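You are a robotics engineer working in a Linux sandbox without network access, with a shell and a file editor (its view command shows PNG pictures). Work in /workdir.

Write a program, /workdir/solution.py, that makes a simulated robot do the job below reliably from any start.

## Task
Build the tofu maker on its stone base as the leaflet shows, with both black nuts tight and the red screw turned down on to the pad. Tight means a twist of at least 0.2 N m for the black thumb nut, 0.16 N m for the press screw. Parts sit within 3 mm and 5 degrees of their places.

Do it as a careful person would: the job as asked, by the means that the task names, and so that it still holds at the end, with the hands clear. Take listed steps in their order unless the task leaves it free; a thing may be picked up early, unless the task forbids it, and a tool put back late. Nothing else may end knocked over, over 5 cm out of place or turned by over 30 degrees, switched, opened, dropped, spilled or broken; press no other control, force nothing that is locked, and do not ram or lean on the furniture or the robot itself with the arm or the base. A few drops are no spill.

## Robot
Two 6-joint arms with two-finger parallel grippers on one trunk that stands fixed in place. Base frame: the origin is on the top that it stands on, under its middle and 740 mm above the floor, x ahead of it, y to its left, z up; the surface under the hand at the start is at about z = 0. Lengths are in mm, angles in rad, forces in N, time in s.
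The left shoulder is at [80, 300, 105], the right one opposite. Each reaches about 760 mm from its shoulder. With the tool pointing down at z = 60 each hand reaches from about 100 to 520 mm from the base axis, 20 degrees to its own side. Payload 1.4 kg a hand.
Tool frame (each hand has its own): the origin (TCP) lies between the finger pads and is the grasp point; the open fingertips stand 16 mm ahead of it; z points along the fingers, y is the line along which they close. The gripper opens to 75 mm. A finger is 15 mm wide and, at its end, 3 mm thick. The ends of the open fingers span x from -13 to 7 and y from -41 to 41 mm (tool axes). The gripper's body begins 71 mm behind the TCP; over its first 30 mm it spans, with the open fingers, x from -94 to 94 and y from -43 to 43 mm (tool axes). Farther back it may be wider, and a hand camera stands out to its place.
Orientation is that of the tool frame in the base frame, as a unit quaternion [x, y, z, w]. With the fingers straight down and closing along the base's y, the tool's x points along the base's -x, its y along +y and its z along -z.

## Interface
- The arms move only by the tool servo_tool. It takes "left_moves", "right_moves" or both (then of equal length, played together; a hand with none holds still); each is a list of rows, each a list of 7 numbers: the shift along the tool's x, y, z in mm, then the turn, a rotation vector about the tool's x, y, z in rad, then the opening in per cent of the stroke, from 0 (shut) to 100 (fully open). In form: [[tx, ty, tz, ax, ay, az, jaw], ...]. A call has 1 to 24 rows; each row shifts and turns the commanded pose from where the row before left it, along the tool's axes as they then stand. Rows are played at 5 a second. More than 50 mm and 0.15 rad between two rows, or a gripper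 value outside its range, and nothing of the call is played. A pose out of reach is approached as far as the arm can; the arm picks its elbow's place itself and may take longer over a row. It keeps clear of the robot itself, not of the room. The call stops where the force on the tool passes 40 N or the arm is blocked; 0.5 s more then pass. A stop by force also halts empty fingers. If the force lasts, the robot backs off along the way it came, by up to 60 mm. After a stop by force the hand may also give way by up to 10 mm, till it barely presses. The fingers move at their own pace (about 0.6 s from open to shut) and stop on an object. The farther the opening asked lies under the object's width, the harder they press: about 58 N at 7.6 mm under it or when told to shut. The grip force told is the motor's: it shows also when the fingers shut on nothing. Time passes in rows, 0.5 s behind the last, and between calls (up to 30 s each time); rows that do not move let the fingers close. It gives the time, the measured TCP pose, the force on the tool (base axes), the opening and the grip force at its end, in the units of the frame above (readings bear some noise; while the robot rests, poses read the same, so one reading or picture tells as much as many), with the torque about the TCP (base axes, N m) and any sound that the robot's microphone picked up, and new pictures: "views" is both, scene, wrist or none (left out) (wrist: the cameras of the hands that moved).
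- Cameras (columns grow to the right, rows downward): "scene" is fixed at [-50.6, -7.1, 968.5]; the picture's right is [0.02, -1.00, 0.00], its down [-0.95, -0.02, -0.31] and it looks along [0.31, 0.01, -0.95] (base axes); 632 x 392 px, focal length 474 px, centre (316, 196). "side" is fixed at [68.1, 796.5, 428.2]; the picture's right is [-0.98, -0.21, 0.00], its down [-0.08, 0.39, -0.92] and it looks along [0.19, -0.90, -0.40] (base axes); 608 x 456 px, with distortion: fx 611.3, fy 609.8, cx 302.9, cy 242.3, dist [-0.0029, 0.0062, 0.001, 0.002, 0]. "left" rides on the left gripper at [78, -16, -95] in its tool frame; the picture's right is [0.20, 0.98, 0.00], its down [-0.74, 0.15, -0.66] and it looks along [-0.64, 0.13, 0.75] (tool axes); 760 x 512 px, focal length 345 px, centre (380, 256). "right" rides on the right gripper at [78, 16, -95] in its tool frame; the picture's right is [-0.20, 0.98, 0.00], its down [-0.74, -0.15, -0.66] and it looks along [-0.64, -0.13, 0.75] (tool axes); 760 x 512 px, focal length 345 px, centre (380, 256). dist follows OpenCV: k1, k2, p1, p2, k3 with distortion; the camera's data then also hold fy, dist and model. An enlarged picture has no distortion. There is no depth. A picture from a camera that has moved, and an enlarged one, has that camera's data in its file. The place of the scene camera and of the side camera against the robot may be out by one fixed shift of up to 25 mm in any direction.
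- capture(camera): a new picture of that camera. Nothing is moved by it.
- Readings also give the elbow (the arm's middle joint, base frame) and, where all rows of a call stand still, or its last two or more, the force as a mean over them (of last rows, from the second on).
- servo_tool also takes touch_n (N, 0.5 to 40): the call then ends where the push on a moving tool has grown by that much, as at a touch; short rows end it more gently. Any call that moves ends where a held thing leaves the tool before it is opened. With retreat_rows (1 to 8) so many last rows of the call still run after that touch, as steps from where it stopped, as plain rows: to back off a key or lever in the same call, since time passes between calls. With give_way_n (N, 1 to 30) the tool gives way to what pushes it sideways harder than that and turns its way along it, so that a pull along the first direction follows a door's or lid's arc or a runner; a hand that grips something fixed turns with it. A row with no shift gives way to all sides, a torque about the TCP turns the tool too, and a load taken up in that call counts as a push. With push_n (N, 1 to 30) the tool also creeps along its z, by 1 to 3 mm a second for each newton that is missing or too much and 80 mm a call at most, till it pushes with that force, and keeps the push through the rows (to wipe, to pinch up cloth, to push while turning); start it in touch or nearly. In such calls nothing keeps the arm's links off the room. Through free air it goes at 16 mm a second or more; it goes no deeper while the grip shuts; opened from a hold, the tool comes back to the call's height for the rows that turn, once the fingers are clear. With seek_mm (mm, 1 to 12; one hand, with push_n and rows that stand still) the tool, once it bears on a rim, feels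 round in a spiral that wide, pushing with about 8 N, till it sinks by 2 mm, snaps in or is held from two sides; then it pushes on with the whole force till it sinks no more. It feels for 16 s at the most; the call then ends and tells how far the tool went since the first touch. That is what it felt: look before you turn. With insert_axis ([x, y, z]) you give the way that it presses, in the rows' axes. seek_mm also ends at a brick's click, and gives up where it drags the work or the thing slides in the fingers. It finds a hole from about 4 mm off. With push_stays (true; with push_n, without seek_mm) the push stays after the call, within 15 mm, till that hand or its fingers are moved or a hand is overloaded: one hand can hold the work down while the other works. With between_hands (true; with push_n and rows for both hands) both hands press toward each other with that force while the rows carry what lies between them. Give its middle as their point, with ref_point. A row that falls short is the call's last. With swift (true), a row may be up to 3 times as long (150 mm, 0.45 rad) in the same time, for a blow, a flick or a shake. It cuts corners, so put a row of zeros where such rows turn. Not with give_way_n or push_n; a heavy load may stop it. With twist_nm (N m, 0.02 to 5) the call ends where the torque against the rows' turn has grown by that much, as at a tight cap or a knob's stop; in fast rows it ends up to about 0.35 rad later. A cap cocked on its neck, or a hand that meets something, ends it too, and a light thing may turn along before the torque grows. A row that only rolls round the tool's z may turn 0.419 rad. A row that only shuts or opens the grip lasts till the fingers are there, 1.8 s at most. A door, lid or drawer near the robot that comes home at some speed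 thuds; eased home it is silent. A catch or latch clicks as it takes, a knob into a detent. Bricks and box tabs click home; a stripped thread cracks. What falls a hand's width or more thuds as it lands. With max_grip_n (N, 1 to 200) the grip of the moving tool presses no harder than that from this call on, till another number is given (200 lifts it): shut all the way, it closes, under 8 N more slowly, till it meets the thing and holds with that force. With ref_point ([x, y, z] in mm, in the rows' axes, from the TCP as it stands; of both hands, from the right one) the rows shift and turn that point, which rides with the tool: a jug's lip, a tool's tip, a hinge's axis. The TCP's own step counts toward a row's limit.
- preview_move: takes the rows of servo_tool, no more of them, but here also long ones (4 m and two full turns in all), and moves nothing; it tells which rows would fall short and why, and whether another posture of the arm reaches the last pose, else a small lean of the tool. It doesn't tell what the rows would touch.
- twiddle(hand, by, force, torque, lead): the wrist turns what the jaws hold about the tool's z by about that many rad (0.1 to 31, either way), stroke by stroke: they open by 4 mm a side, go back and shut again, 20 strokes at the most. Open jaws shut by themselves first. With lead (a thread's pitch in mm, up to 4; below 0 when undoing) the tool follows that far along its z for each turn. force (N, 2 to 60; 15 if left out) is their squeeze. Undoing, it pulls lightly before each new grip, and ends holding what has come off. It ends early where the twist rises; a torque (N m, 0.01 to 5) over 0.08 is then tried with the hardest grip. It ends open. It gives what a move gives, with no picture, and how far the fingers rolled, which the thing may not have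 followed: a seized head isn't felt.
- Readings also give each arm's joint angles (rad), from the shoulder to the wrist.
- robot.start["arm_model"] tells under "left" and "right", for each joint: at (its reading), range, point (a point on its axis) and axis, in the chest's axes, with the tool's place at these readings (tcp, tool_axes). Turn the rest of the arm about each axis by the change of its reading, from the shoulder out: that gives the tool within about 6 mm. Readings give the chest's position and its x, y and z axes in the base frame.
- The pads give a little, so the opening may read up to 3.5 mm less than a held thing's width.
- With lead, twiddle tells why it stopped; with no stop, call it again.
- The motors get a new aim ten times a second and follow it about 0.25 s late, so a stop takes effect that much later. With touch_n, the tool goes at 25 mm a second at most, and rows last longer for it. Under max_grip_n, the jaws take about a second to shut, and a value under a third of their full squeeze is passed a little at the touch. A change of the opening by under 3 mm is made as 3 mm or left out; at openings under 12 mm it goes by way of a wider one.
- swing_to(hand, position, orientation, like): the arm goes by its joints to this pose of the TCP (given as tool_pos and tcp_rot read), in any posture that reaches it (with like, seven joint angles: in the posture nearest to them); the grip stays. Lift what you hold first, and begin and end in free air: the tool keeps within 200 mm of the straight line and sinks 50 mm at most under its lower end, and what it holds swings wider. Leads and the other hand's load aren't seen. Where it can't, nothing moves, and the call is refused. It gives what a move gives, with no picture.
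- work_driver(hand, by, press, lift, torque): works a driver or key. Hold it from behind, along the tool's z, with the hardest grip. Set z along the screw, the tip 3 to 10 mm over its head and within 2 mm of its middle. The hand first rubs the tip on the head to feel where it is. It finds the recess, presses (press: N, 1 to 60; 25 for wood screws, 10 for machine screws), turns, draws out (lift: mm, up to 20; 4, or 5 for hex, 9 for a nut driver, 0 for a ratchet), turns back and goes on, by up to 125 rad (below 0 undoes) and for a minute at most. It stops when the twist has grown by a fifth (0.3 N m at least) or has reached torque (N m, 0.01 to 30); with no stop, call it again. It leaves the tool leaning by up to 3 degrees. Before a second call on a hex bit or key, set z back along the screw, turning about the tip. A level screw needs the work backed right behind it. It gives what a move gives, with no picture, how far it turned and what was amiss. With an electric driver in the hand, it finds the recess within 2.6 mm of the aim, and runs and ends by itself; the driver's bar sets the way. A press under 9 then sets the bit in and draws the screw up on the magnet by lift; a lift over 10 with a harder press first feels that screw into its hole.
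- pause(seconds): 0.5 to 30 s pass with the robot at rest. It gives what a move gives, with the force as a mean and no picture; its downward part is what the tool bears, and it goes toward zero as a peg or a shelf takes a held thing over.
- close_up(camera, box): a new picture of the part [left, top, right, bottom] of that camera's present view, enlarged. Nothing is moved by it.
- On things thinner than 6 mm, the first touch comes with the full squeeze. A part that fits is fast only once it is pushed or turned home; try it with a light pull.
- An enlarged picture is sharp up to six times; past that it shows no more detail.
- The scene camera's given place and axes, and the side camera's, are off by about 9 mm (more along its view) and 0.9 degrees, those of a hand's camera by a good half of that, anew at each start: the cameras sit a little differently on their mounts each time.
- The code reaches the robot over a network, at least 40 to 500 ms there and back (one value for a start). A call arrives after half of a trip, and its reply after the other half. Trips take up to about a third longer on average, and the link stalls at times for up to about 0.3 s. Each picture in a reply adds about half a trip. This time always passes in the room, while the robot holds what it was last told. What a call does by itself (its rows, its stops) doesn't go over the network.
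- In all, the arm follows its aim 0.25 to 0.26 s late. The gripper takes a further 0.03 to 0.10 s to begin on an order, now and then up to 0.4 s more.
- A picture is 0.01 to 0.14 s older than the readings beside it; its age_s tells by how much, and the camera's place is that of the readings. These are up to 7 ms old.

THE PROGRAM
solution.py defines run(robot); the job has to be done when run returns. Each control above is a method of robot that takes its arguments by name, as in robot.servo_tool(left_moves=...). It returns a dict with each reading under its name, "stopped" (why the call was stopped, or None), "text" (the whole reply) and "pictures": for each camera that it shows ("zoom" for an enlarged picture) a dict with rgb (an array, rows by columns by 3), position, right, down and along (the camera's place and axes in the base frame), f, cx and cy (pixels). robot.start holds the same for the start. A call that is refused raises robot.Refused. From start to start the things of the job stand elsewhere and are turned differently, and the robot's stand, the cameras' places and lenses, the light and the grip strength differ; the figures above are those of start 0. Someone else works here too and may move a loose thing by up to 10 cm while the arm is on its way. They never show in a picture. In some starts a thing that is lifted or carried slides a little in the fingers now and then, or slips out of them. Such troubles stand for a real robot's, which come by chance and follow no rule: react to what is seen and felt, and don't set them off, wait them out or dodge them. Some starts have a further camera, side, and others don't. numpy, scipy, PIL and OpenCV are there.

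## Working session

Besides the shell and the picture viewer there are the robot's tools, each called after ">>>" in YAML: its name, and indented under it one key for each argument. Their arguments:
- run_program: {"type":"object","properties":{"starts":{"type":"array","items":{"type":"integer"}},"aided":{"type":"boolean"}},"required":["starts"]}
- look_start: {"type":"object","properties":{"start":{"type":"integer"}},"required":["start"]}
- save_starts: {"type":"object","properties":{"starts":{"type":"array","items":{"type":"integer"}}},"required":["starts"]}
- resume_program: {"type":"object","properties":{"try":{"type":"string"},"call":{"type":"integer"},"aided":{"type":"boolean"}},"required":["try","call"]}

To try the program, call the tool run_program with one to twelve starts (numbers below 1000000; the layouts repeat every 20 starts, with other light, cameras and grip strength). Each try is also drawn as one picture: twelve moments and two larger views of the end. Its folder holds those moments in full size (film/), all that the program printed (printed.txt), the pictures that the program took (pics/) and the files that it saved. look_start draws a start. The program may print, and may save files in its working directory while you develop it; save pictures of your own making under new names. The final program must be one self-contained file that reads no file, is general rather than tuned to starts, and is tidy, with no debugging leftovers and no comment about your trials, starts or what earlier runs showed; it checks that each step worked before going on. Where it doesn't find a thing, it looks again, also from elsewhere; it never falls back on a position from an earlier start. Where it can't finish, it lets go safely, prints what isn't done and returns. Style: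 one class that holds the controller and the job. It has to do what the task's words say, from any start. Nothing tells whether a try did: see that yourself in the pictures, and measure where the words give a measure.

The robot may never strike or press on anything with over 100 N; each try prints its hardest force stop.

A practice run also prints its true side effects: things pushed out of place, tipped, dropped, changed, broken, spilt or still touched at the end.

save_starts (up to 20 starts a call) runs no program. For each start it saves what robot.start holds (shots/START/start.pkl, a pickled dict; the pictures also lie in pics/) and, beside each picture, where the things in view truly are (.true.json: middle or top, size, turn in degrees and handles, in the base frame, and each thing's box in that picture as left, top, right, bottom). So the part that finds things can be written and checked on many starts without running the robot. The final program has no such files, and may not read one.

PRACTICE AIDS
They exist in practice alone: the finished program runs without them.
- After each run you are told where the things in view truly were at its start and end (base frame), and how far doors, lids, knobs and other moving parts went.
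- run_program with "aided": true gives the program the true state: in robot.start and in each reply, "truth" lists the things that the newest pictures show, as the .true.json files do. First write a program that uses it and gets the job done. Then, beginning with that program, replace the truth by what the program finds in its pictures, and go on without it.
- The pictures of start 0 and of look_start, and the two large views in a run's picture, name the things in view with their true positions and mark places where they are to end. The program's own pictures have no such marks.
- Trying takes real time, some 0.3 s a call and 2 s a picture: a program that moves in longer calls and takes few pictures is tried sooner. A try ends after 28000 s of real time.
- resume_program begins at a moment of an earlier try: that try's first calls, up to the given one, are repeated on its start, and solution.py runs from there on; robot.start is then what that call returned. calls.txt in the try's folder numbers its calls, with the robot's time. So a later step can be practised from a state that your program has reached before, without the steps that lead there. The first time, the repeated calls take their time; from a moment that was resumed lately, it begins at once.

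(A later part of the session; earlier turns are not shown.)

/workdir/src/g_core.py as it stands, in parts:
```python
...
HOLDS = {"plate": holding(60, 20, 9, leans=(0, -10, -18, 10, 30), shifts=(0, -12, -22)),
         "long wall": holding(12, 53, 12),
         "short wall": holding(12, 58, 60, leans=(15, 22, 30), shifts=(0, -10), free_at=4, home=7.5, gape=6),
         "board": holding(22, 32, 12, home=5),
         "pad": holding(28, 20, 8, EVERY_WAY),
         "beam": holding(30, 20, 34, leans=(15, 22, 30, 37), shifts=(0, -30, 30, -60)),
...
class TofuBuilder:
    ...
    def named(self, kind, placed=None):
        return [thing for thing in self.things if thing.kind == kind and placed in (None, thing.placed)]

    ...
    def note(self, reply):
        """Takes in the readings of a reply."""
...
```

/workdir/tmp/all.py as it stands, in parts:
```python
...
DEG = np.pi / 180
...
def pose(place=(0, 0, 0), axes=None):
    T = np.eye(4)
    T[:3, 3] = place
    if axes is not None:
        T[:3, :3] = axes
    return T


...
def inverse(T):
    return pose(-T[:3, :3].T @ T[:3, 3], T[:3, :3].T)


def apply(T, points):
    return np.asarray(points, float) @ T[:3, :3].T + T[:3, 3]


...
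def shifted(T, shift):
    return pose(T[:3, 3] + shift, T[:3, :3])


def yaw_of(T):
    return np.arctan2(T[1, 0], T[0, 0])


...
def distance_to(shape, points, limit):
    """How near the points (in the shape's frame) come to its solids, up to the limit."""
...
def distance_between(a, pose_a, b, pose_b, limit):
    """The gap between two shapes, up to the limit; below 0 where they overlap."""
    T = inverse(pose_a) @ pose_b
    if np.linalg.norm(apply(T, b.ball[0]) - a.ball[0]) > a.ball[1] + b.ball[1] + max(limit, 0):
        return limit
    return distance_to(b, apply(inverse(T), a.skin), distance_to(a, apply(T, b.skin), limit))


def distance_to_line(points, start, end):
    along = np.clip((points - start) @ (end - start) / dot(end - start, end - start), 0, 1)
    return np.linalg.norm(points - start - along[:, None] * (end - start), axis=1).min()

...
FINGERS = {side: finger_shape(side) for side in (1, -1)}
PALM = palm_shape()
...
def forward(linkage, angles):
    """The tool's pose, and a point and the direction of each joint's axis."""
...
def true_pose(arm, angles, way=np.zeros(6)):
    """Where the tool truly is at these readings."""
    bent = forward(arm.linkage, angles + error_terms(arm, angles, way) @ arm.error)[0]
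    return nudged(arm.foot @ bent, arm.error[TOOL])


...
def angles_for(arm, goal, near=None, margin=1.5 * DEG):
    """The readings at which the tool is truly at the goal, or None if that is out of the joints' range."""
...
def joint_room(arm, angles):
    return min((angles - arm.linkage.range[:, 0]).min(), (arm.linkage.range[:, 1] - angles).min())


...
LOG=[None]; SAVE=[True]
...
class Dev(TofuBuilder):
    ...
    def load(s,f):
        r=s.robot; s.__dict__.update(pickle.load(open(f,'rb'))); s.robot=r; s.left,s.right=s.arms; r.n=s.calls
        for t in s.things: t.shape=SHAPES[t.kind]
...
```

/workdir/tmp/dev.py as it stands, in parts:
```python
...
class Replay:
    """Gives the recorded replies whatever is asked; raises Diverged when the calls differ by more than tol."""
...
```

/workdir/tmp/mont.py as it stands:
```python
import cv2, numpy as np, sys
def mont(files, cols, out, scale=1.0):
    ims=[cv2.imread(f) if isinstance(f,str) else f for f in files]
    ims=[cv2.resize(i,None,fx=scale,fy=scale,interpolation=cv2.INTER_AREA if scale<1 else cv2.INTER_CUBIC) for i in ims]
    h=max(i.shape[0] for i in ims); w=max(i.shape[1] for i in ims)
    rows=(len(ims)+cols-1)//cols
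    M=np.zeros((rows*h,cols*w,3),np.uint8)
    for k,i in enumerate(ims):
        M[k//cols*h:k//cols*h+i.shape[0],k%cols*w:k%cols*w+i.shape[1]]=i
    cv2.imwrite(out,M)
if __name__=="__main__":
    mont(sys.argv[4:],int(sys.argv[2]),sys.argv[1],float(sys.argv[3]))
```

```bash
cd /workdir/runs && for k in 62 65 72; do echo == $k; grep -B7 -E "TROUBLE.*(not seen|get down)" 029_start$k/log.txt | cut -c1-170 | grep -E "seen|PICK|TROUBLE|at \[" | tail -14; done; grep -A3 -B3 "TROUBLE.*screw" 029_start66/log.txt | cut -c1-170
```

```text
== 62
PICK right plate [248.6 -87.8   0. ]
#12 left at [313.4 155.1 221.9] miss [-0.5 -0.4  2.8  0.1 -0.2  0.1] F [-0.5 -0.3 -1.7]
#13 left at [288.7 372.  224.8] miss [ 1.1 -2.  -0.1 -0.3  0.2 -0.8] F [ 1.  -0.7  0.1]
#14 right at [246.7 -86.5 222.1] miss [ 1.9 -1.3  1.3  0.1 -0.3 -0.1] F [-0.9 -2.9 -4.6]
  #15 t=47.4 cpu1.5 seen B60(2 0 -0) P2! Pd86(-1 1 0) N89(1 -0 -0) N82(1 -0 -0)
#15 right at [ 256.5 -106.6   68.4] miss [-2.7  0.2 -1.7 -0.4  0.1 -0.1] F [-0.5 -0.1  1.9]
TROUBLE 15 the plate is not seen where it was
== 65
#99 right at [170.4   6.5 225.7] miss [-0.7 -2.4 -0.8 -0.6  0.2 -0.3] F [1.4 2.2 0.9]
#100 right at [ 288.6 -370.2  225.8] miss [ 1.5  0.4 -0.8  0.2  0.1 -0.2] F [ 2.7 -0.2  2.8]
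#101 left at [168.    2.5 223.7] miss [ 2.7  1.5  1.6  0.1 -0.2 -0.1] F [ 0.1  2.  -1.7]
  #102 t=238.5 cpu0.6 seen B64(1 -0 -0) Bm92(2 0 -0) Bd87(1 1 0) P64(1 0 0) L79(1 0 0) L54(3 2 -1) S63(0 -1 -0) S76(1 -1 -0) Pd74(0 0 -0) N83(1 -0 -0) N81(1 -1 -0)
#102 left at [168.    3.2 100.1] miss [ 1.7  0.8  3.3 -0.5  0.  -0.1] F [ 0.4 -1.3  2.1]
TROUBLE 102 the long wall is not seen where it was
#423 left at [410.2 -53.   45.9] miss [ 0.2 -1.8  0.8 -0.4 -0.3 -0.2] F [ 3.6 -5.7  0.7]
  #424 t=1033.2 cpu0.1 seen B71(1 0 0) N82(1 0 0)
#424 left at [412.6 -55.2  30.8] miss [-1.5  0.3 -8.3  0.8  0.5 -0.3] F [-0.1  0.4  2.2]
  #425 t=1034.5 cpu0.1 seen B72(1 0 0) N83(1 0 0)
#425 left at [411.9 -55.9  30.5] miss [-1.   0.9 -8.3  0.9  0.6  0.2] F [-0.2 -0.4  2. ]
  #426 t=1035.7 cpu0.1 seen B71(1 0 0) N82(1 0 0)
#426 left at [410.4 -55.1  28.8] miss [ 0.1  0.1 -6.9  0.3  0.6  0.2] F [-0.5  2.6  0.2]
TROUBLE 426 the fingers do not get down round the nut
== 72
#183 left at [147.3   9.7 225.9] miss [ 1.4  0.9 -0.1  0.1 -0.1 -0.1] F [-0.6  2.3 -0.7]
  #184 t=432.0 cpu0.2 seen B78(1 1 -0) S82(2 0 -0) Pd85(-1 -0 -0) N89(-0 -0 -0) N84(0 0 -0)
#184 left at [148.2  11.  109.8] miss [ 1.1  1.1 -1.2  0.  -0.1  0.1] F [1.  0.7 1.3]
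  #185 t=434.2 cpu0.2 seen B70(1 1 -0) S54(2 0 -0) Pd88(-0 -0 -0) N89(-0 -0 -0) N82(0 0 -0)
#185 left at [148.8   9.5  82.6] miss [-0.1  0.1  0.4  0.1  0.1 -0.2] F [0.8 0.3 0.8]
TROUBLE 185 the short wall is not seen where it was
#379 left at [407.6 -86.3  45.2] miss [-0.6 -1.2  1.7 -0.  -0.1 -0.2] F [ 0.6  0.3 -0.1]
  #380 t=933.9 cpu0.1 seen N82(-0 -0 -0)
#380 left at [406.8 -88.5  30.1] miss [ 0.1  0.3 -7.7  0.7  0.5 -0. ] F [ 0.4 -0.8  0.2]
  #381 t=935.2 cpu0.1 seen N80(-0 -0 -0)
#381 left at [406.6 -88.4  29.9] miss [ 0.2  0.6 -8.   0.7  0.4  0.2] F [ 0.2 -0.4  1.5]
  #382 t=936.4 cpu0.1 seen N83(-0 0 -0)
#382 left at [406.7 -89.4  30.1] miss [-0.   1.3 -7.9  0.8  0.5 -0.2] F [-1.5  2.4 -0.3]
TROUBLE 382 the fingers do not get down round the nut
INSPECT screw 0.75 45 [  5.3  -0.9  -2.   -0.7  -2.3 -14.8] [0.4, 0.75]
  #819 t=2106.1 cpu1.1 seen B70(2 0 -1) Bm82(2 1 -0) Bd55(3 0 0) L31! L10! S80(3 1 -0) S86(2 1 0) Sc76(5 0 -1) Pd60(2 0 -0) N68(2 0 0) N76(3 1 -0)
SET screw [ 3.8 -1.1 -0.6]
TROUBLE 819 the screw is not down on its seat
INSTALL screw call 819 t 2106.1 cpu 255
#820 left at [297.5 136.7 251.1] miss [-0.8  0.7  2.4 -0.2 -0.3 -0.1] F [ 1.1 -1.1  0.1]
#821 left at [340.5 143.4 251.9] miss [-0.8  0.5  1.6 -0.  -0.1 -0.3] F [ 1.8 -1.5  2.4]
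```

```bash
cd /workdir/tmp && ls ../runs/029_start62/s*.pkl ../runs/029_start72/s*.pkl | tr '\n' ' '; export OMP_NUM_THREADS=1; cat > x.py <<'EOF'
from dev import *
SAVE[0]=False; LOG[0]=open('/dev/null','w')
s=Dev(Replay('029_start62')); s.load('/workdir/runs/029_start62/s0100.pkl' if os.path.exists('/workdir/runs/029_start62/s0100.pkl') else sorted(glob.glob('/workdir/runs/029_start62/s*.pkl'))[-1])
th=s.named('long wall',False)[0]; a=s.right; print(th.local[:3,3],yaw_of(th.local)/DEG)
def parts(s,arm,angles,opening,skip):
    T=true_pose(arm,angles); P={'f+':(FINGERS[1],T@pose(Y*opening/2)),'f-':(FINGERS[-1],T@pose(-Y*opening/2)),'palm':(PALM,T),'lens':(arm.lens.shape,T)}
    J=apply(arm.foot,forward(arm.linkage,angles)[1]); limbs=np.vstack([np.linspace(J[2],J[3],7),J[4:]]); out=[]
    for n,(sh,pl) in P.items():
        sk=apply(pl,sh.skin); f=J[0]*(1,1,0)
        out+=[(distance_to_line(sk,f,f+Z*J[1,2])-64,n,'foot'),(distance_to_line(sk,*J[1:3])-50,n,'upper'),(sk[:,2].min(),n,'table')]
        for b in s.things+s.holders+s.fences:
            if b is not skip: out.append((distance_between(b.shape,b.local,sh,pl,40),n,getattr(b,'kind','x')))
    for b in s.things: out.append((distance_to(b.shape,apply(inverse(b.local),limbs),90)-45,'limbs',b.kind))
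    return [(round(float(d)),n,k) for d,n,k in sorted(out)[:4]]
for c,g in HOLDS['long wall'].grips:
    for sp in HOLDS['long wall'].spins:
        for r in (1,50):
            q=angles_for(a,shifted(th.local@sp@g,Z*r),None,0)
            if q is not None: print(round(np.arcsin(g[0,2])/DEG),r,round(joint_room(a,q)/DEG),parts(s,a,q,30,th))
for run,st,n in (('029_start72',None,381),('029_start65',None,425)):
    st=max(int(f[-8:-4]) for f in glob.glob(f'/workdir/runs/{run}/s*.pkl') if int(f[-8:-4])<n)
    s=Dev(Replay(run)); s.load(f'/workdir/runs/{run}/s{st:04d}.pkl'); s.note(s.robot._r.rec[n][2]); a=s.left
    print(run,a.tool.local[:3,3],a.tool.local[:3,2],a.angles/DEG,a.opening,parts(s,a,a.angles,a.opening,None)); print(forward(a.linkage,a.angles)[1])
EOF
python3 x.py; python3 mont.py m.jpg 2 1 ../runs/029_start72/o0381.jpg ../runs/029_start65/o0425.jpg
```

```text
../runs/029_start62/s0011.pkl ../runs/029_start62/s0015.pkl ../runs/029_start62/s0048.pkl ../runs/029_start62/s0097.pkl ../runs/029_start62/s0100.pkl ../runs/029_start62/s0101.pkl ../runs/029_start62/s0102.pkl ../runs/029_start62/s0103.pkl ../runs/029_start62/s0104.pkl ../runs/029_start62/s0105.pkl ../runs/029_start72/s0011.pkl ../runs/029_start72/s0033.pkl ../runs/029_start72/s0075.pkl ../runs/029_start72/s0117.pkl ../runs/029_start72/s0163.pkl ../runs/029_start72/s0185.pkl ../runs/029_start72/s0211.pkl ../runs/029_start72/s0230.pkl ../runs/029_start72/s0260.pkl ../runs/029_start72/s0285.pkl ../runs/029_start72/s0375.pkl ../runs/029_start72/s0382.pkl ../runs/029_start72/s0486.pkl [ 233.3 -312.5   10.5] 172.7945312823349
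0 1 28 [(-1, 'lens', 'upper'), (17, 'lens', 'foot'), (28, 'f+', 'x'), (28, 'f+', 'x')]
0 50 17 [(14, 'lens', 'upper'), (40, 'f+', 'base'), (40, 'f+', 'beam'), (40, 'f+', 'board')]
10 1 33 [(-13, 'lens', 'upper'), (-5, 'lens', 'foot'), (25, 'f+', 'x'), (25, 'f+', 'x')]
10 50 22 [(7, 'lens', 'upper'), (33, 'lens', 'foot'), (40, 'f+', 'base'), (40, 'f+', 'beam')]
20 1 33 [(-27, 'lens', 'foot'), (-26, 'lens', 'upper'), (23, 'f+', 'x'), (23, 'f+', 'x')]
20 50 27 [(-2, 'lens', 'upper'), (12, 'lens', 'foot'), (40, 'f+', 'base'), (40, 'f+', 'beam')]
35 1 24 [(-45, 'lens', 'foot'), (-34, 'lens', 'upper'), (20, 'f+', 'x'), (20, 'f+', 'x')]
35 50 34 [(-21, 'lens', 'foot'), (-20, 'lens', 'upper'), (40, 'f+', 'base'), (40, 'f+', 'beam')]
029_start72 [406.1 -88.1  29.5] [ 0.4 -0.3 -0.9] [49.5 39.1 75.4 33.7 94.9 10. ] 44.8 [(8, 'f+', 'nut'), (12, 'f-', 'nut'), (12, 'f+', 'table'), (12, 'f-', 'table')]
[[ 59.9 300.1  64.1]
 [ 72.9 284.9 105. ]
 [180.9 158.2 309.9]
 [341.7 -30.4 262.8]
 [388.7 -85.6 220.7]
 [381.3 -72.2 170. ]]
029_start65 [411.3 -55.7  30.6] [ 0.5 -0.2 -0.9] [ 48.4  35.8  80.6  34.7 104.1  28.9] 42.6 [(7, 'f+', 'nut'), (11, 'f-', 'nut'), (13, 'f+', 'table'), (13, 'limbs', 'beam')]
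[[ 60.  299.9  64.2]
 [ 73.3 284.9 105.1]
 [175.7 169.4 319.3]
 [339.  -14.7 264.1]
 [385.8 -67.3 218.5]
 [380.3 -48.2 169.4]]
```

View /workdir/tmp/m.jpg

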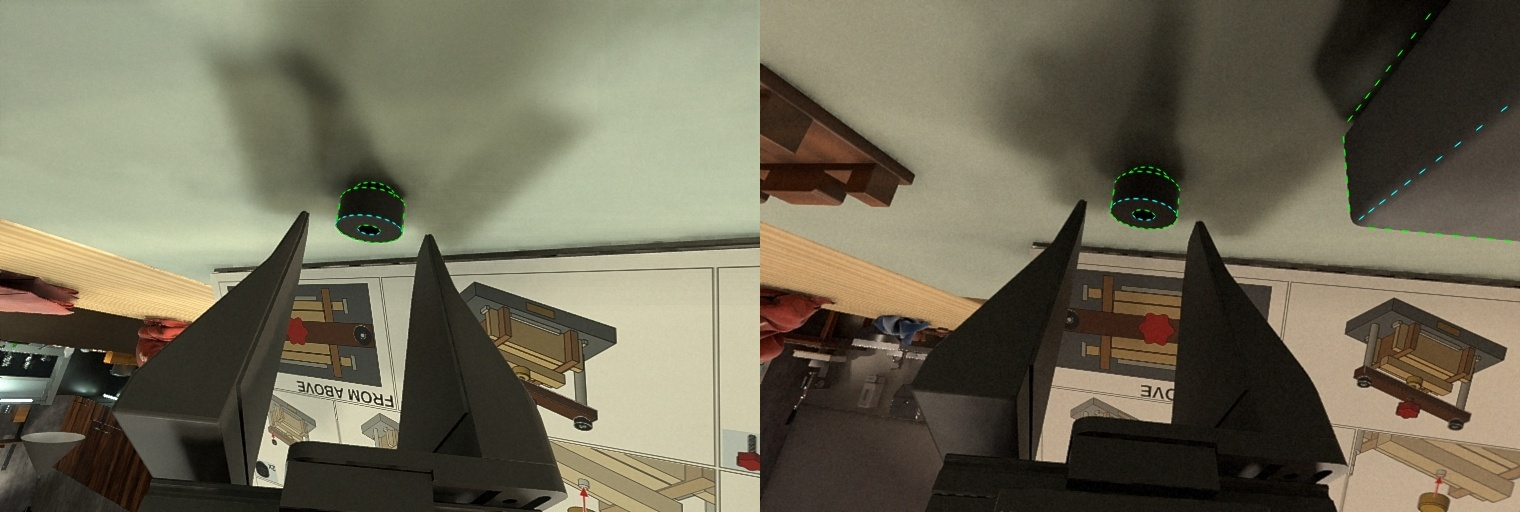

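```bash
cd /workdir && wc -l src/*.py tmp/*.py && cat build.sh
```

```text
    93 src/a_math.py
   133 src/b_shape.py
   144 src/c_parts.py
   231 src/d_fit.py
   201 src/e_arm.py
   142 src/f_find.py
   378 src/g_core.py
   157 src/h_find.py
   230 src/i_handle.py
   138 src/j_turn.py
    89 src/k_job.py
     4 src/z_run.py
  2028 tmp/all.py
    40 tmp/base0.py
    23 tmp/col.py
    27 tmp/det.py
    19 tmp/det2.py
    50 tmp/dev.py
    92 tmp/devjob.py
    59 tmp/dims0.py
    47 tmp/dims1.py
    15 tmp/disc.py
    38 tmp/err0.py
    32 tmp/err1.py
    27 tmp/fing0.py
    59 tmp/fing1.py
    16 tmp/fr0.py
     5 tmp/full.py
    13 tmp/k1.py
    52 tmp/kin.py
    31 tmp/knob.py
     9 tmp/lst.py
    12 tmp/mont.py
    25 tmp/p1.py
    25 tmp/p2.py
    14 tmp/pk.py
    26 tmp/plans.py
    12 tmp/prev1.py
    33 tmp/prev2.py
    21 tmp/r2.py
    19 tmp/rec.py
    18 tmp/rng.py
    25 tmp/stat.py
    25 tmp/sw.py
    33 tmp/t1.py
    12 tmp/t2.py
    16 tmp/t3.py
    10 tmp/t4.py
    32 tmp/t5.py
    16 tmp/t6.py
    43 tmp/t7.py
    37 tmp/t8.py
     9 tmp/t9.py
    23 tmp/x.py
  5108 total
#!/bin/bash
# build.sh final | build.sh <dev file>
cd /workdir
if [ "$1" = final ]; then cat src/*.py > solution.py; else cat $(ls src/*.py | grep -v z_run) tmp/devjob.py "$1" > solution.py; fi
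python3 -m py_compile solution.py && wc -l solution.py
```

```bash
cd /workdir && cat src/a_math.py src/b_shape.py src/c_parts.py
```

```text
import itertools
from contextlib import suppress
from functools import partial
from types import SimpleNamespace

import cv2
import numpy as np
from scipy.linalg import block_diag
from scipy.spatial import ConvexHull
from scipy.spatial.transform import Rotation

X, Y, Z = np.eye(3)
DEG = np.pi / 180


# ---------------------------------------------------------------- rigid motions

def unit(v):
    v = np.asarray(v, float)
    return v / np.maximum(np.linalg.norm(v, axis=-1, keepdims=True), 1e-12)


def dot(a, b):
    return np.einsum("...i,...i->...", a, b)


def cross(a, b):
    a, b = np.asarray(a, float), np.asarray(b, float)
    return a[..., [1, 2, 0]] * b[..., [2, 0, 1]] - a[..., [2, 0, 1]] * b[..., [1, 2, 0]]


def turn(vector):
    return cv2.Rodrigues(np.asarray(vector, float))[0]


def turn_vector(matrix):
    return Rotation.from_matrix(matrix).as_rotvec()


def pose(place=(0, 0, 0), axes=None):
    T = np.eye(4)
    T[:3, 3] = place
    if axes is not None:
        T[:3, :3] = axes
    return T


def flat_pose(x, y, z=0.0, yaw=0.0):
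    return pose((x, y, z), turn(Z * yaw))


def inverse(T):
    return pose(-T[:3, :3].T @ T[:3, 3], T[:3, :3].T)


def apply(T, points):
    return np.asarray(points, float) @ T[:3, :3].T + T[:3, 3]


def nudged(T, step):
    """T after a shift and a turn along its own axes."""
    return T @ pose(step[:3], turn(step[3:]))


def between(A, B):
    """The shift and turn, along A's axes, that lead from A to B."""
    D = inverse(A) @ B
    return np.r_[D[:3, 3], turn_vector(D[:3, :3])]


def shifted(T, shift):
    return pose(T[:3, 3] + shift, T[:3, :3])


def yaw_of(T):
    return np.arctan2(T[1, 0], T[0, 0])


def wrap(angle, period=2 * np.pi):
    return (angle + period / 2) % period - period / 2


def spread(*sigmas):
    """A pose covariance from three sigmas in mm and three in degrees."""
    return np.diag((np.array(sigmas, float) * [1, 1, 1, DEG, DEG, DEG]) ** 2)



def carried(cov, T):
    """A pose covariance along a frame's axes, given along the axes of a frame that rides on it at T."""
    R = T[:3, :3].T
    M = np.block([[R, R @ cross(T[:3, 3], np.eye(3))], [np.zeros((3, 3)), R]])
    return M @ cov @ M.T

# ---------------------------------------------------------------- shapes
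# A shape is a list of short edge pieces, which are matched with the pictures,
# and a list of convex solids, which hide what lies behind them.

CONVEX, CONCAVE, TUBE = range(3)
PIECE_MM = 4.0


def new_shape():
    return SimpleNamespace(rows=[], solids=[], skins=[])


def add_pieces(shape, points, tangents, face_a, face_b, length, radius, kind, weight):
    n = len(points)
    vectors = [np.broadcast_to(v, (n, 3)) for v in (points, tangents, face_a, face_b)]
    shape.rows.append(np.hstack(vectors + [np.tile([length, radius, kind, weight], (n, 1))]))


def add_line(shape, start, end, face_a, face_b, radius=0.0, kind=CONVEX, weight=1.0):
    start, end = np.array(start, float), np.array(end, float)
    along = unit(end - start)
    length = np.linalg.norm(end - start) - 2 * (0.5 if kind == TUBE else radius + 0.3)
    n = max(1, round(length / PIECE_MM))
    offsets = ((np.arange(n) + 0.5) / n - 0.5) * length
    add_pieces(shape, (start + end) / 2 + offsets[:, None] * along, along, unit(face_a), unit(face_b),
               length / n, radius, kind, weight)


def add_rim(shape, centre, size, face_a, face_b, radius=0.0, kind=CONVEX, weight=1.0):
    """A level circle; its two faces are given as (outward, upward)."""
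    n = int(np.clip(round(size * 2), 8, 24))
    angles = (np.arange(n) + 0.5) * 2 * np.pi / n
    out = np.c_[np.cos(angles), np.sin(angles), np.zeros(n)]
    a, b = (unit(out * face[0] + Z * face[1]) for face in (face_a, face_b))
    add_pieces(shape, centre + out * size, cross(Z, out), a, b, 2 * np.pi * size / n, radius, kind, weight)


def add_solid(shape, corners):
    """A convex solid: its planes, and points all along its edges."""
    corners = np.array(corners, float)
    hull = ConvexHull(corners)
    planes = hull.equations.round(6)
    skin = [corners[hull.vertices]]
    for face, neighbours in enumerate(hull.neighbors):
        for k, other in enumerate(neighbours):
            if face < other and planes[face, :3] @ planes[other, :3] < 0.9999:
                a, b = corners[np.delete(hull.simplices[face], k)]
                skin.append(np.linspace(a, b, int(np.linalg.norm(b - a) / 7) + 2)[1:-1])
    shape.solids.append(np.unique(planes, axis=0))
    shape.skins.append(np.vstack(skin))


def box_corners(low, high):
    return np.array([(x, y, z) for x in (low[0], high[0]) for y in (low[1], high[1]) for z in (low[2], high[2])], float)


def add_prism(shape, outline, axes, span, radius=0.0, weight=1.0):
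    """The edges of a counter-clockwise outline, drawn out along the third axis."""
    u, v, w = axes
    corners = [u * a + v * b for a, b in outline]
    sides = [unit(corners[(i + 1) % len(corners)] - c) for i, c in enumerate(corners)]
    normals = [u * (side @ v) - v * (side @ u) for side in sides]
    for i, corner in enumerate(corners):
        following = corners[(i + 1) % len(corners)]
        for level, face in zip(span, (-w, w)):
            add_line(shape, corner + w * level, following + w * level, normals[i], face, radius, weight=weight)
        convex = sides[i] @ normals[i - 1] < 0
        add_line(shape, corner + w * span[0], corner + w * span[1], normals[i - 1], normals[i],
                 radius if convex else 0.0, CONVEX if convex else CONCAVE, weight)


def add_box(shape, centre, size, radius=0.0, weight=1.0):
    """A box that stands on the given centre of its underside."""
    low = np.array(centre, float) - [size[0] / 2, size[1] / 2, 0]
    high = low + size
    outline = [(low[0], low[1]), (high[0], low[1]), (high[0], high[1]), (low[0], high[1])]
    add_prism(shape, outline, (X, Y, Z), (low[2], high[2]), radius, weight)
    add_solid(shape, box_corners(low, high))


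def add_turned(shape, foot, profile, radius=0.0, weight=1.0):
    """An upright turned part, from its (radius, height) profile, bottom first."""
    foot = np.array(foot, float)
    faces = [(0, -1)] + [unit([b[1] - a[1], a[0] - b[0]]) for a, b in zip(profile, profile[1:])] + [(0, 1)]
    for i, (size, height) in enumerate(profile):
        add_rim(shape, foot + Z * height, size, faces[i], faces[i + 1], radius, weight=weight)
    for (size, low), (next_size, high) in zip(profile, profile[1:]):
        if size == next_size:
            for side in (X, -X):
                add_line(shape, foot + Z * low, foot + Z * high, side, side, size, TUBE, weight)
    angles = np.arange(12) * np.pi / 6
    add_solid(shape, [foot + (size * np.cos(a), size * np.sin(a), height) for size, height in profile for a in angles])


def add_hole(shape, centre, size, up=1, weight=1.0):
    add_rim(shape, np.array(centre, float), size, (0, up), (-1, 0), weight=weight)


def ball_round(points):
    centre = (points.min(0) + points.max(0)) / 2
    return centre, np.linalg.norm(points - centre, axis=1).max()


def finished(shape):
    rows = np.vstack(shape.rows) if shape.rows else np.zeros((0, 16))
    skin = np.vstack(shape.skins)
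    return SimpleNamespace(point=rows[:, 0:3], tangent=rows[:, 3:6], face_a=rows[:, 6:9], face_b=rows[:, 9:12],
                           length=rows[:, 12], radius=rows[:, 13], kind=rows[:, 14], weight=rows[:, 15],
                           solids=shape.solids, balls=[ball_round(s) for s in shape.skins],
                           skin=skin, ball=ball_round(skin))


def distance_to(shape, points, limit):
    """How near the points (in the shape's frame) come to its solids, up to the limit."""
    for planes, (centre, size) in zip(shape.solids, shape.balls):
        near = points[dot(points - centre, points - centre) < (size + max(limit, 0)) ** 2]
        if len(near):
            limit = min(limit, (near @ planes[:, :3].T + planes[:, 3]).max(1).min())
    return limit


def distance_between(a, pose_a, b, pose_b, limit):
    """The gap between two shapes, up to the limit; below 0 where they overlap."""
    T = inverse(pose_a) @ pose_b
    if np.linalg.norm(apply(T, b.ball[0]) - a.ball[0]) > a.ball[1] + b.ball[1] + max(limit, 0):
        return limit
    return distance_to(b, apply(inverse(T), a.skin), distance_to(a, apply(T, b.skin), limit))


def distance_to_line(points, start, end):
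    along = np.clip((points - start) @ (end - start) / dot(end - start, end - start), 0, 1)
    return np.linalg.norm(points - start - along[:, None] * (end - start), axis=1).min()

# ---------------------------------------------------------------- the kit and the gripper
# Each part's frame lies in the middle of its underside, x along its length.

SLAB_TOP, POST_X, SHOULDER, POST_TOP = 32.0, 108.0, 142.0, 176.0
LONG_WALL_Y, SHORT_WALL_X, WALL_HEIGHT = 37.0, 61.0, 60.0


def base_shape():
    s = new_shape()
    add_box(s, (0, 0, 0), (250, 130, SLAB_TOP), 3.0, 0.7)
    for side in (-1, 1):
        add_turned(s, (side * POST_X, 0, 0), [(7.5, SLAB_TOP), (7.5, SHOULDER)])
        add_turned(s, (side * POST_X, 0, 0), [(4, SHOULDER), (4, POST_TOP - 1), (3, POST_TOP)])
        add_turned(s, (side * 30, 0, SLAB_TOP), [(4, 0), (4, 7.5), (2.5, 9)])
        add_box(s, (0, side * 46.8, SLAB_TOP), (90, 5.5, 8), 1.3, 0.6)
        for end in (-1, 1):
            add_box(s, (end * 89, side * LONG_WALL_Y, SLAB_TOP), (5.5, 20, 8), 1.3, 0.6)
    return finished(s)


def plate_shape():
    s = new_shape()
    add_box(s, (0, 0, 0), (108, 60, 12), 0.6)
    for side in (-1, 1):
        add_hole(s, (side * 30, 0, 12), 4.8)
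        for k in range(-3, 4):
            add_hole(s, (k * 15, side * 18, 12), 1.8)
    return finished(s)


def wall_shape(length, notch_x, notches_up):
    end, inner, outer, top, floor = length / 2, notch_x - 6.5, notch_x + 6.5, WALL_HEIGHT, 29.5
    half = [(end, 0), (end, top), (outer, top), (outer, floor), (inner, floor), (inner, top)]
    ring = half + [(-x, z) for x, z in half[::-1]]
    blocks = [(-end, end, 0, floor), (-inner, inner, floor, top), (outer, end, floor, top), (-end, -outer, floor, top)]
    if not notches_up:
        ring = [(x, top - z) for x, z in ring[::-1]]
        blocks = [(a, b, top - high, top - low) for a, b, low, high in blocks]
    s = new_shape()
    add_prism(s, ring, (X, Z, Y), (-6, 6), 0.6)
    for a, b, low, high in blocks:
        add_solid(s, box_corners((a, -6, low), (b, 6, high)))
    return finished(s)


def board_shape():
    s = new_shape()
    add_box(s, (0, 0, 0), (107, 59, 12), 2.0)
    add_box(s, (0, 0, 12), (148, 22, 20), 2.0)
    add_turned(s, (0, 0, 32), [(4, 0), (4, 6.5), (2.5, 8)])
    return finished(s)


def pad_shape():
    s = new_shape()
    add_turned(s, (0, 0, 0), [(14, 0), (14, 14.5), (12.5, 16)])
    return finished(s)


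def beam_shape():
    s = new_shape()
    add_box(s, (0, 0, 0), (246, 30, 20))
    for x, size in ((-POST_X, 4.6), (0, 5.3), (POST_X, 4.6)):
        add_hole(s, (x, 0, 20), size, weight=2.0)
    return finished(s)


def nut_shape():
    s = new_shape()
    add_turned(s, (0, 0, 0), [(8, 0), (8, 5)], weight=0.5)
    add_turned(s, (0, 0, 0), [(12.75, 5), (12.75, 16)])
    add_hole(s, (0, 0, 16), 4.25)
    return finished(s)


def screw_shape():
    s = new_shape()
    add_turned(s, (0, 0, 0), [(4.7, 0), (4.7, 52)], weight=0.7)
    angles = (np.arange(48) + 0.5) * np.pi / 24
    size, rate = 19.25 + 2.6 * np.cos(6 * angles), -15.6 * np.sin(6 * angles)
    out = np.c_[np.cos(angles), np.sin(angles), np.zeros(48)]
    tangent = unit(out * rate[:, None] + cross(Z, out) * size[:, None])
    for height, face, radius in ((52, -Z, 0.5), (70, Z, 1.0)):
        add_pieces(s, out * size[:, None] + Z * height, tangent, cross(tangent, Z), face, 2.9, radius, CONVEX, 1.0)
    for lobe in range(6):
        axes = turn(Z * lobe * np.pi / 3)
        for side in (X, -X):
            add_line(s, axes @ (17.6, 0, 52), axes @ (17.6, 0, 69), side, side, 4.25, TUBE)
        lump = [(0, -8), (0, 8), (14, -8), (14, 8), (21.5, -1.5), (21.5, 1.5)]
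        add_solid(s, [axes @ (x, y, z) for x, y in lump for z in (52, 70)])
    return finished(s)


def hull_shape(*hulls):
    s = new_shape()
    for corners in hulls:
        add_solid(s, corners)
    return finished(s)


def finger_shape(side):
    """A finger with its pad in the plane y = 0."""
    s = new_shape()
    flip = np.array([1, side, 1])
    tip_in, tip_out, tip_back = (5.7, 0, 14.9), (5.7, 2.8, 14.9), (-6.9, 0, 14.9)
    knee, root_out, root_in, heel = (5.9, 7.5, -12.1), (5.8, 19.8, -41.1), (12.4, 2.8, -41.1), (-46.5, 1.8, -31.1)
    for start, end, faces in ((tip_in, root_in, (X, -Y)), (tip_out, knee, (X, Y)), (knee, root_out, (X, Y)),
                              (tip_in, tip_out, (X, Z)), (tip_in, tip_back, (-Y, Z)), (tip_back, heel, (-Y, Z - X))):
        start, end = flip * start, flip * end
        along = unit(end - start)
        add_line(s, start, end, *(flip * face - along * (flip * face @ along) for face in faces))
    levels = [(16, -7, 7, 0, 3), (-11, -29, 8, 0, 7.5), (-34, -50, 10, 1, 18), (-50, -76, 12, 1, 26), (-71, -94, 14, 1, 33)]
    for pair in zip(levels, levels[1:]):
        add_solid(s, [flip * (x, y, z) for z, back, front, inner, outer in pair
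                      for x in (back, front) for y in (inner, outer)])
    return finished(s)


def palm_shape():
    angles = np.arange(8) * np.pi / 4
    motor = [(-44 + 34 * np.cos(a), 34 * np.sin(a), z) for a in angles for z in (-90, -200)]
    return hull_shape(box_corners((-94, -43, -92), (7, 43, -71)), box_corners((-90, -17, -112), (-70, 17, -90)), motor)


def lens_shape(side):
    """The hand camera on its stalk; side is the sign of its y."""
    axes = np.array([[-0.203 * side, 0.979, 0], [-0.738, -0.153 * side, -0.657], [-0.643, -0.133 * side, 0.754]])
    cube = box_corners((-12, -12, -25), (12, 12, 0)) @ axes + (78, 16 * side, -95)
    stalk = np.vstack([box_corners((-6, -6, -6), (6, 6, 6)) + end for end in ((-15, 0, -135), (80, 17 * side, -112))])
    return hull_shape(cube, stalk)


FINGERS = {side: finger_shape(side) for side in (1, -1)}
PALM = palm_shape()
LENSES = {"left": lens_shape(-1), "right": lens_shape(1)}
SHAPES = {"base": base_shape(), "plate": plate_shape(), "board": board_shape(), "pad": pad_shape(),
          "long wall": wall_shape(170, SHORT_WALL_X, True), "short wall": wall_shape(120, LONG_WALL_Y, False),
          "beam": beam_shape(), "nut": nut_shape(), "screw": screw_shape()}

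# What a part that stands raised at the start stands in: a stretch of the rack, or the screw's stand at any turn.
RACK = hull_shape(box_corners((-32, -22, 0), (32, 22, 20)))
STAND = hull_shape([(34 * np.cos(a), 34 * np.sin(a), z) for a in np.arange(12) * np.pi / 6 for z in (0, 32)])
HOLDERS = {"long wall": RACK, "short wall": RACK, "screw": STAND}
```

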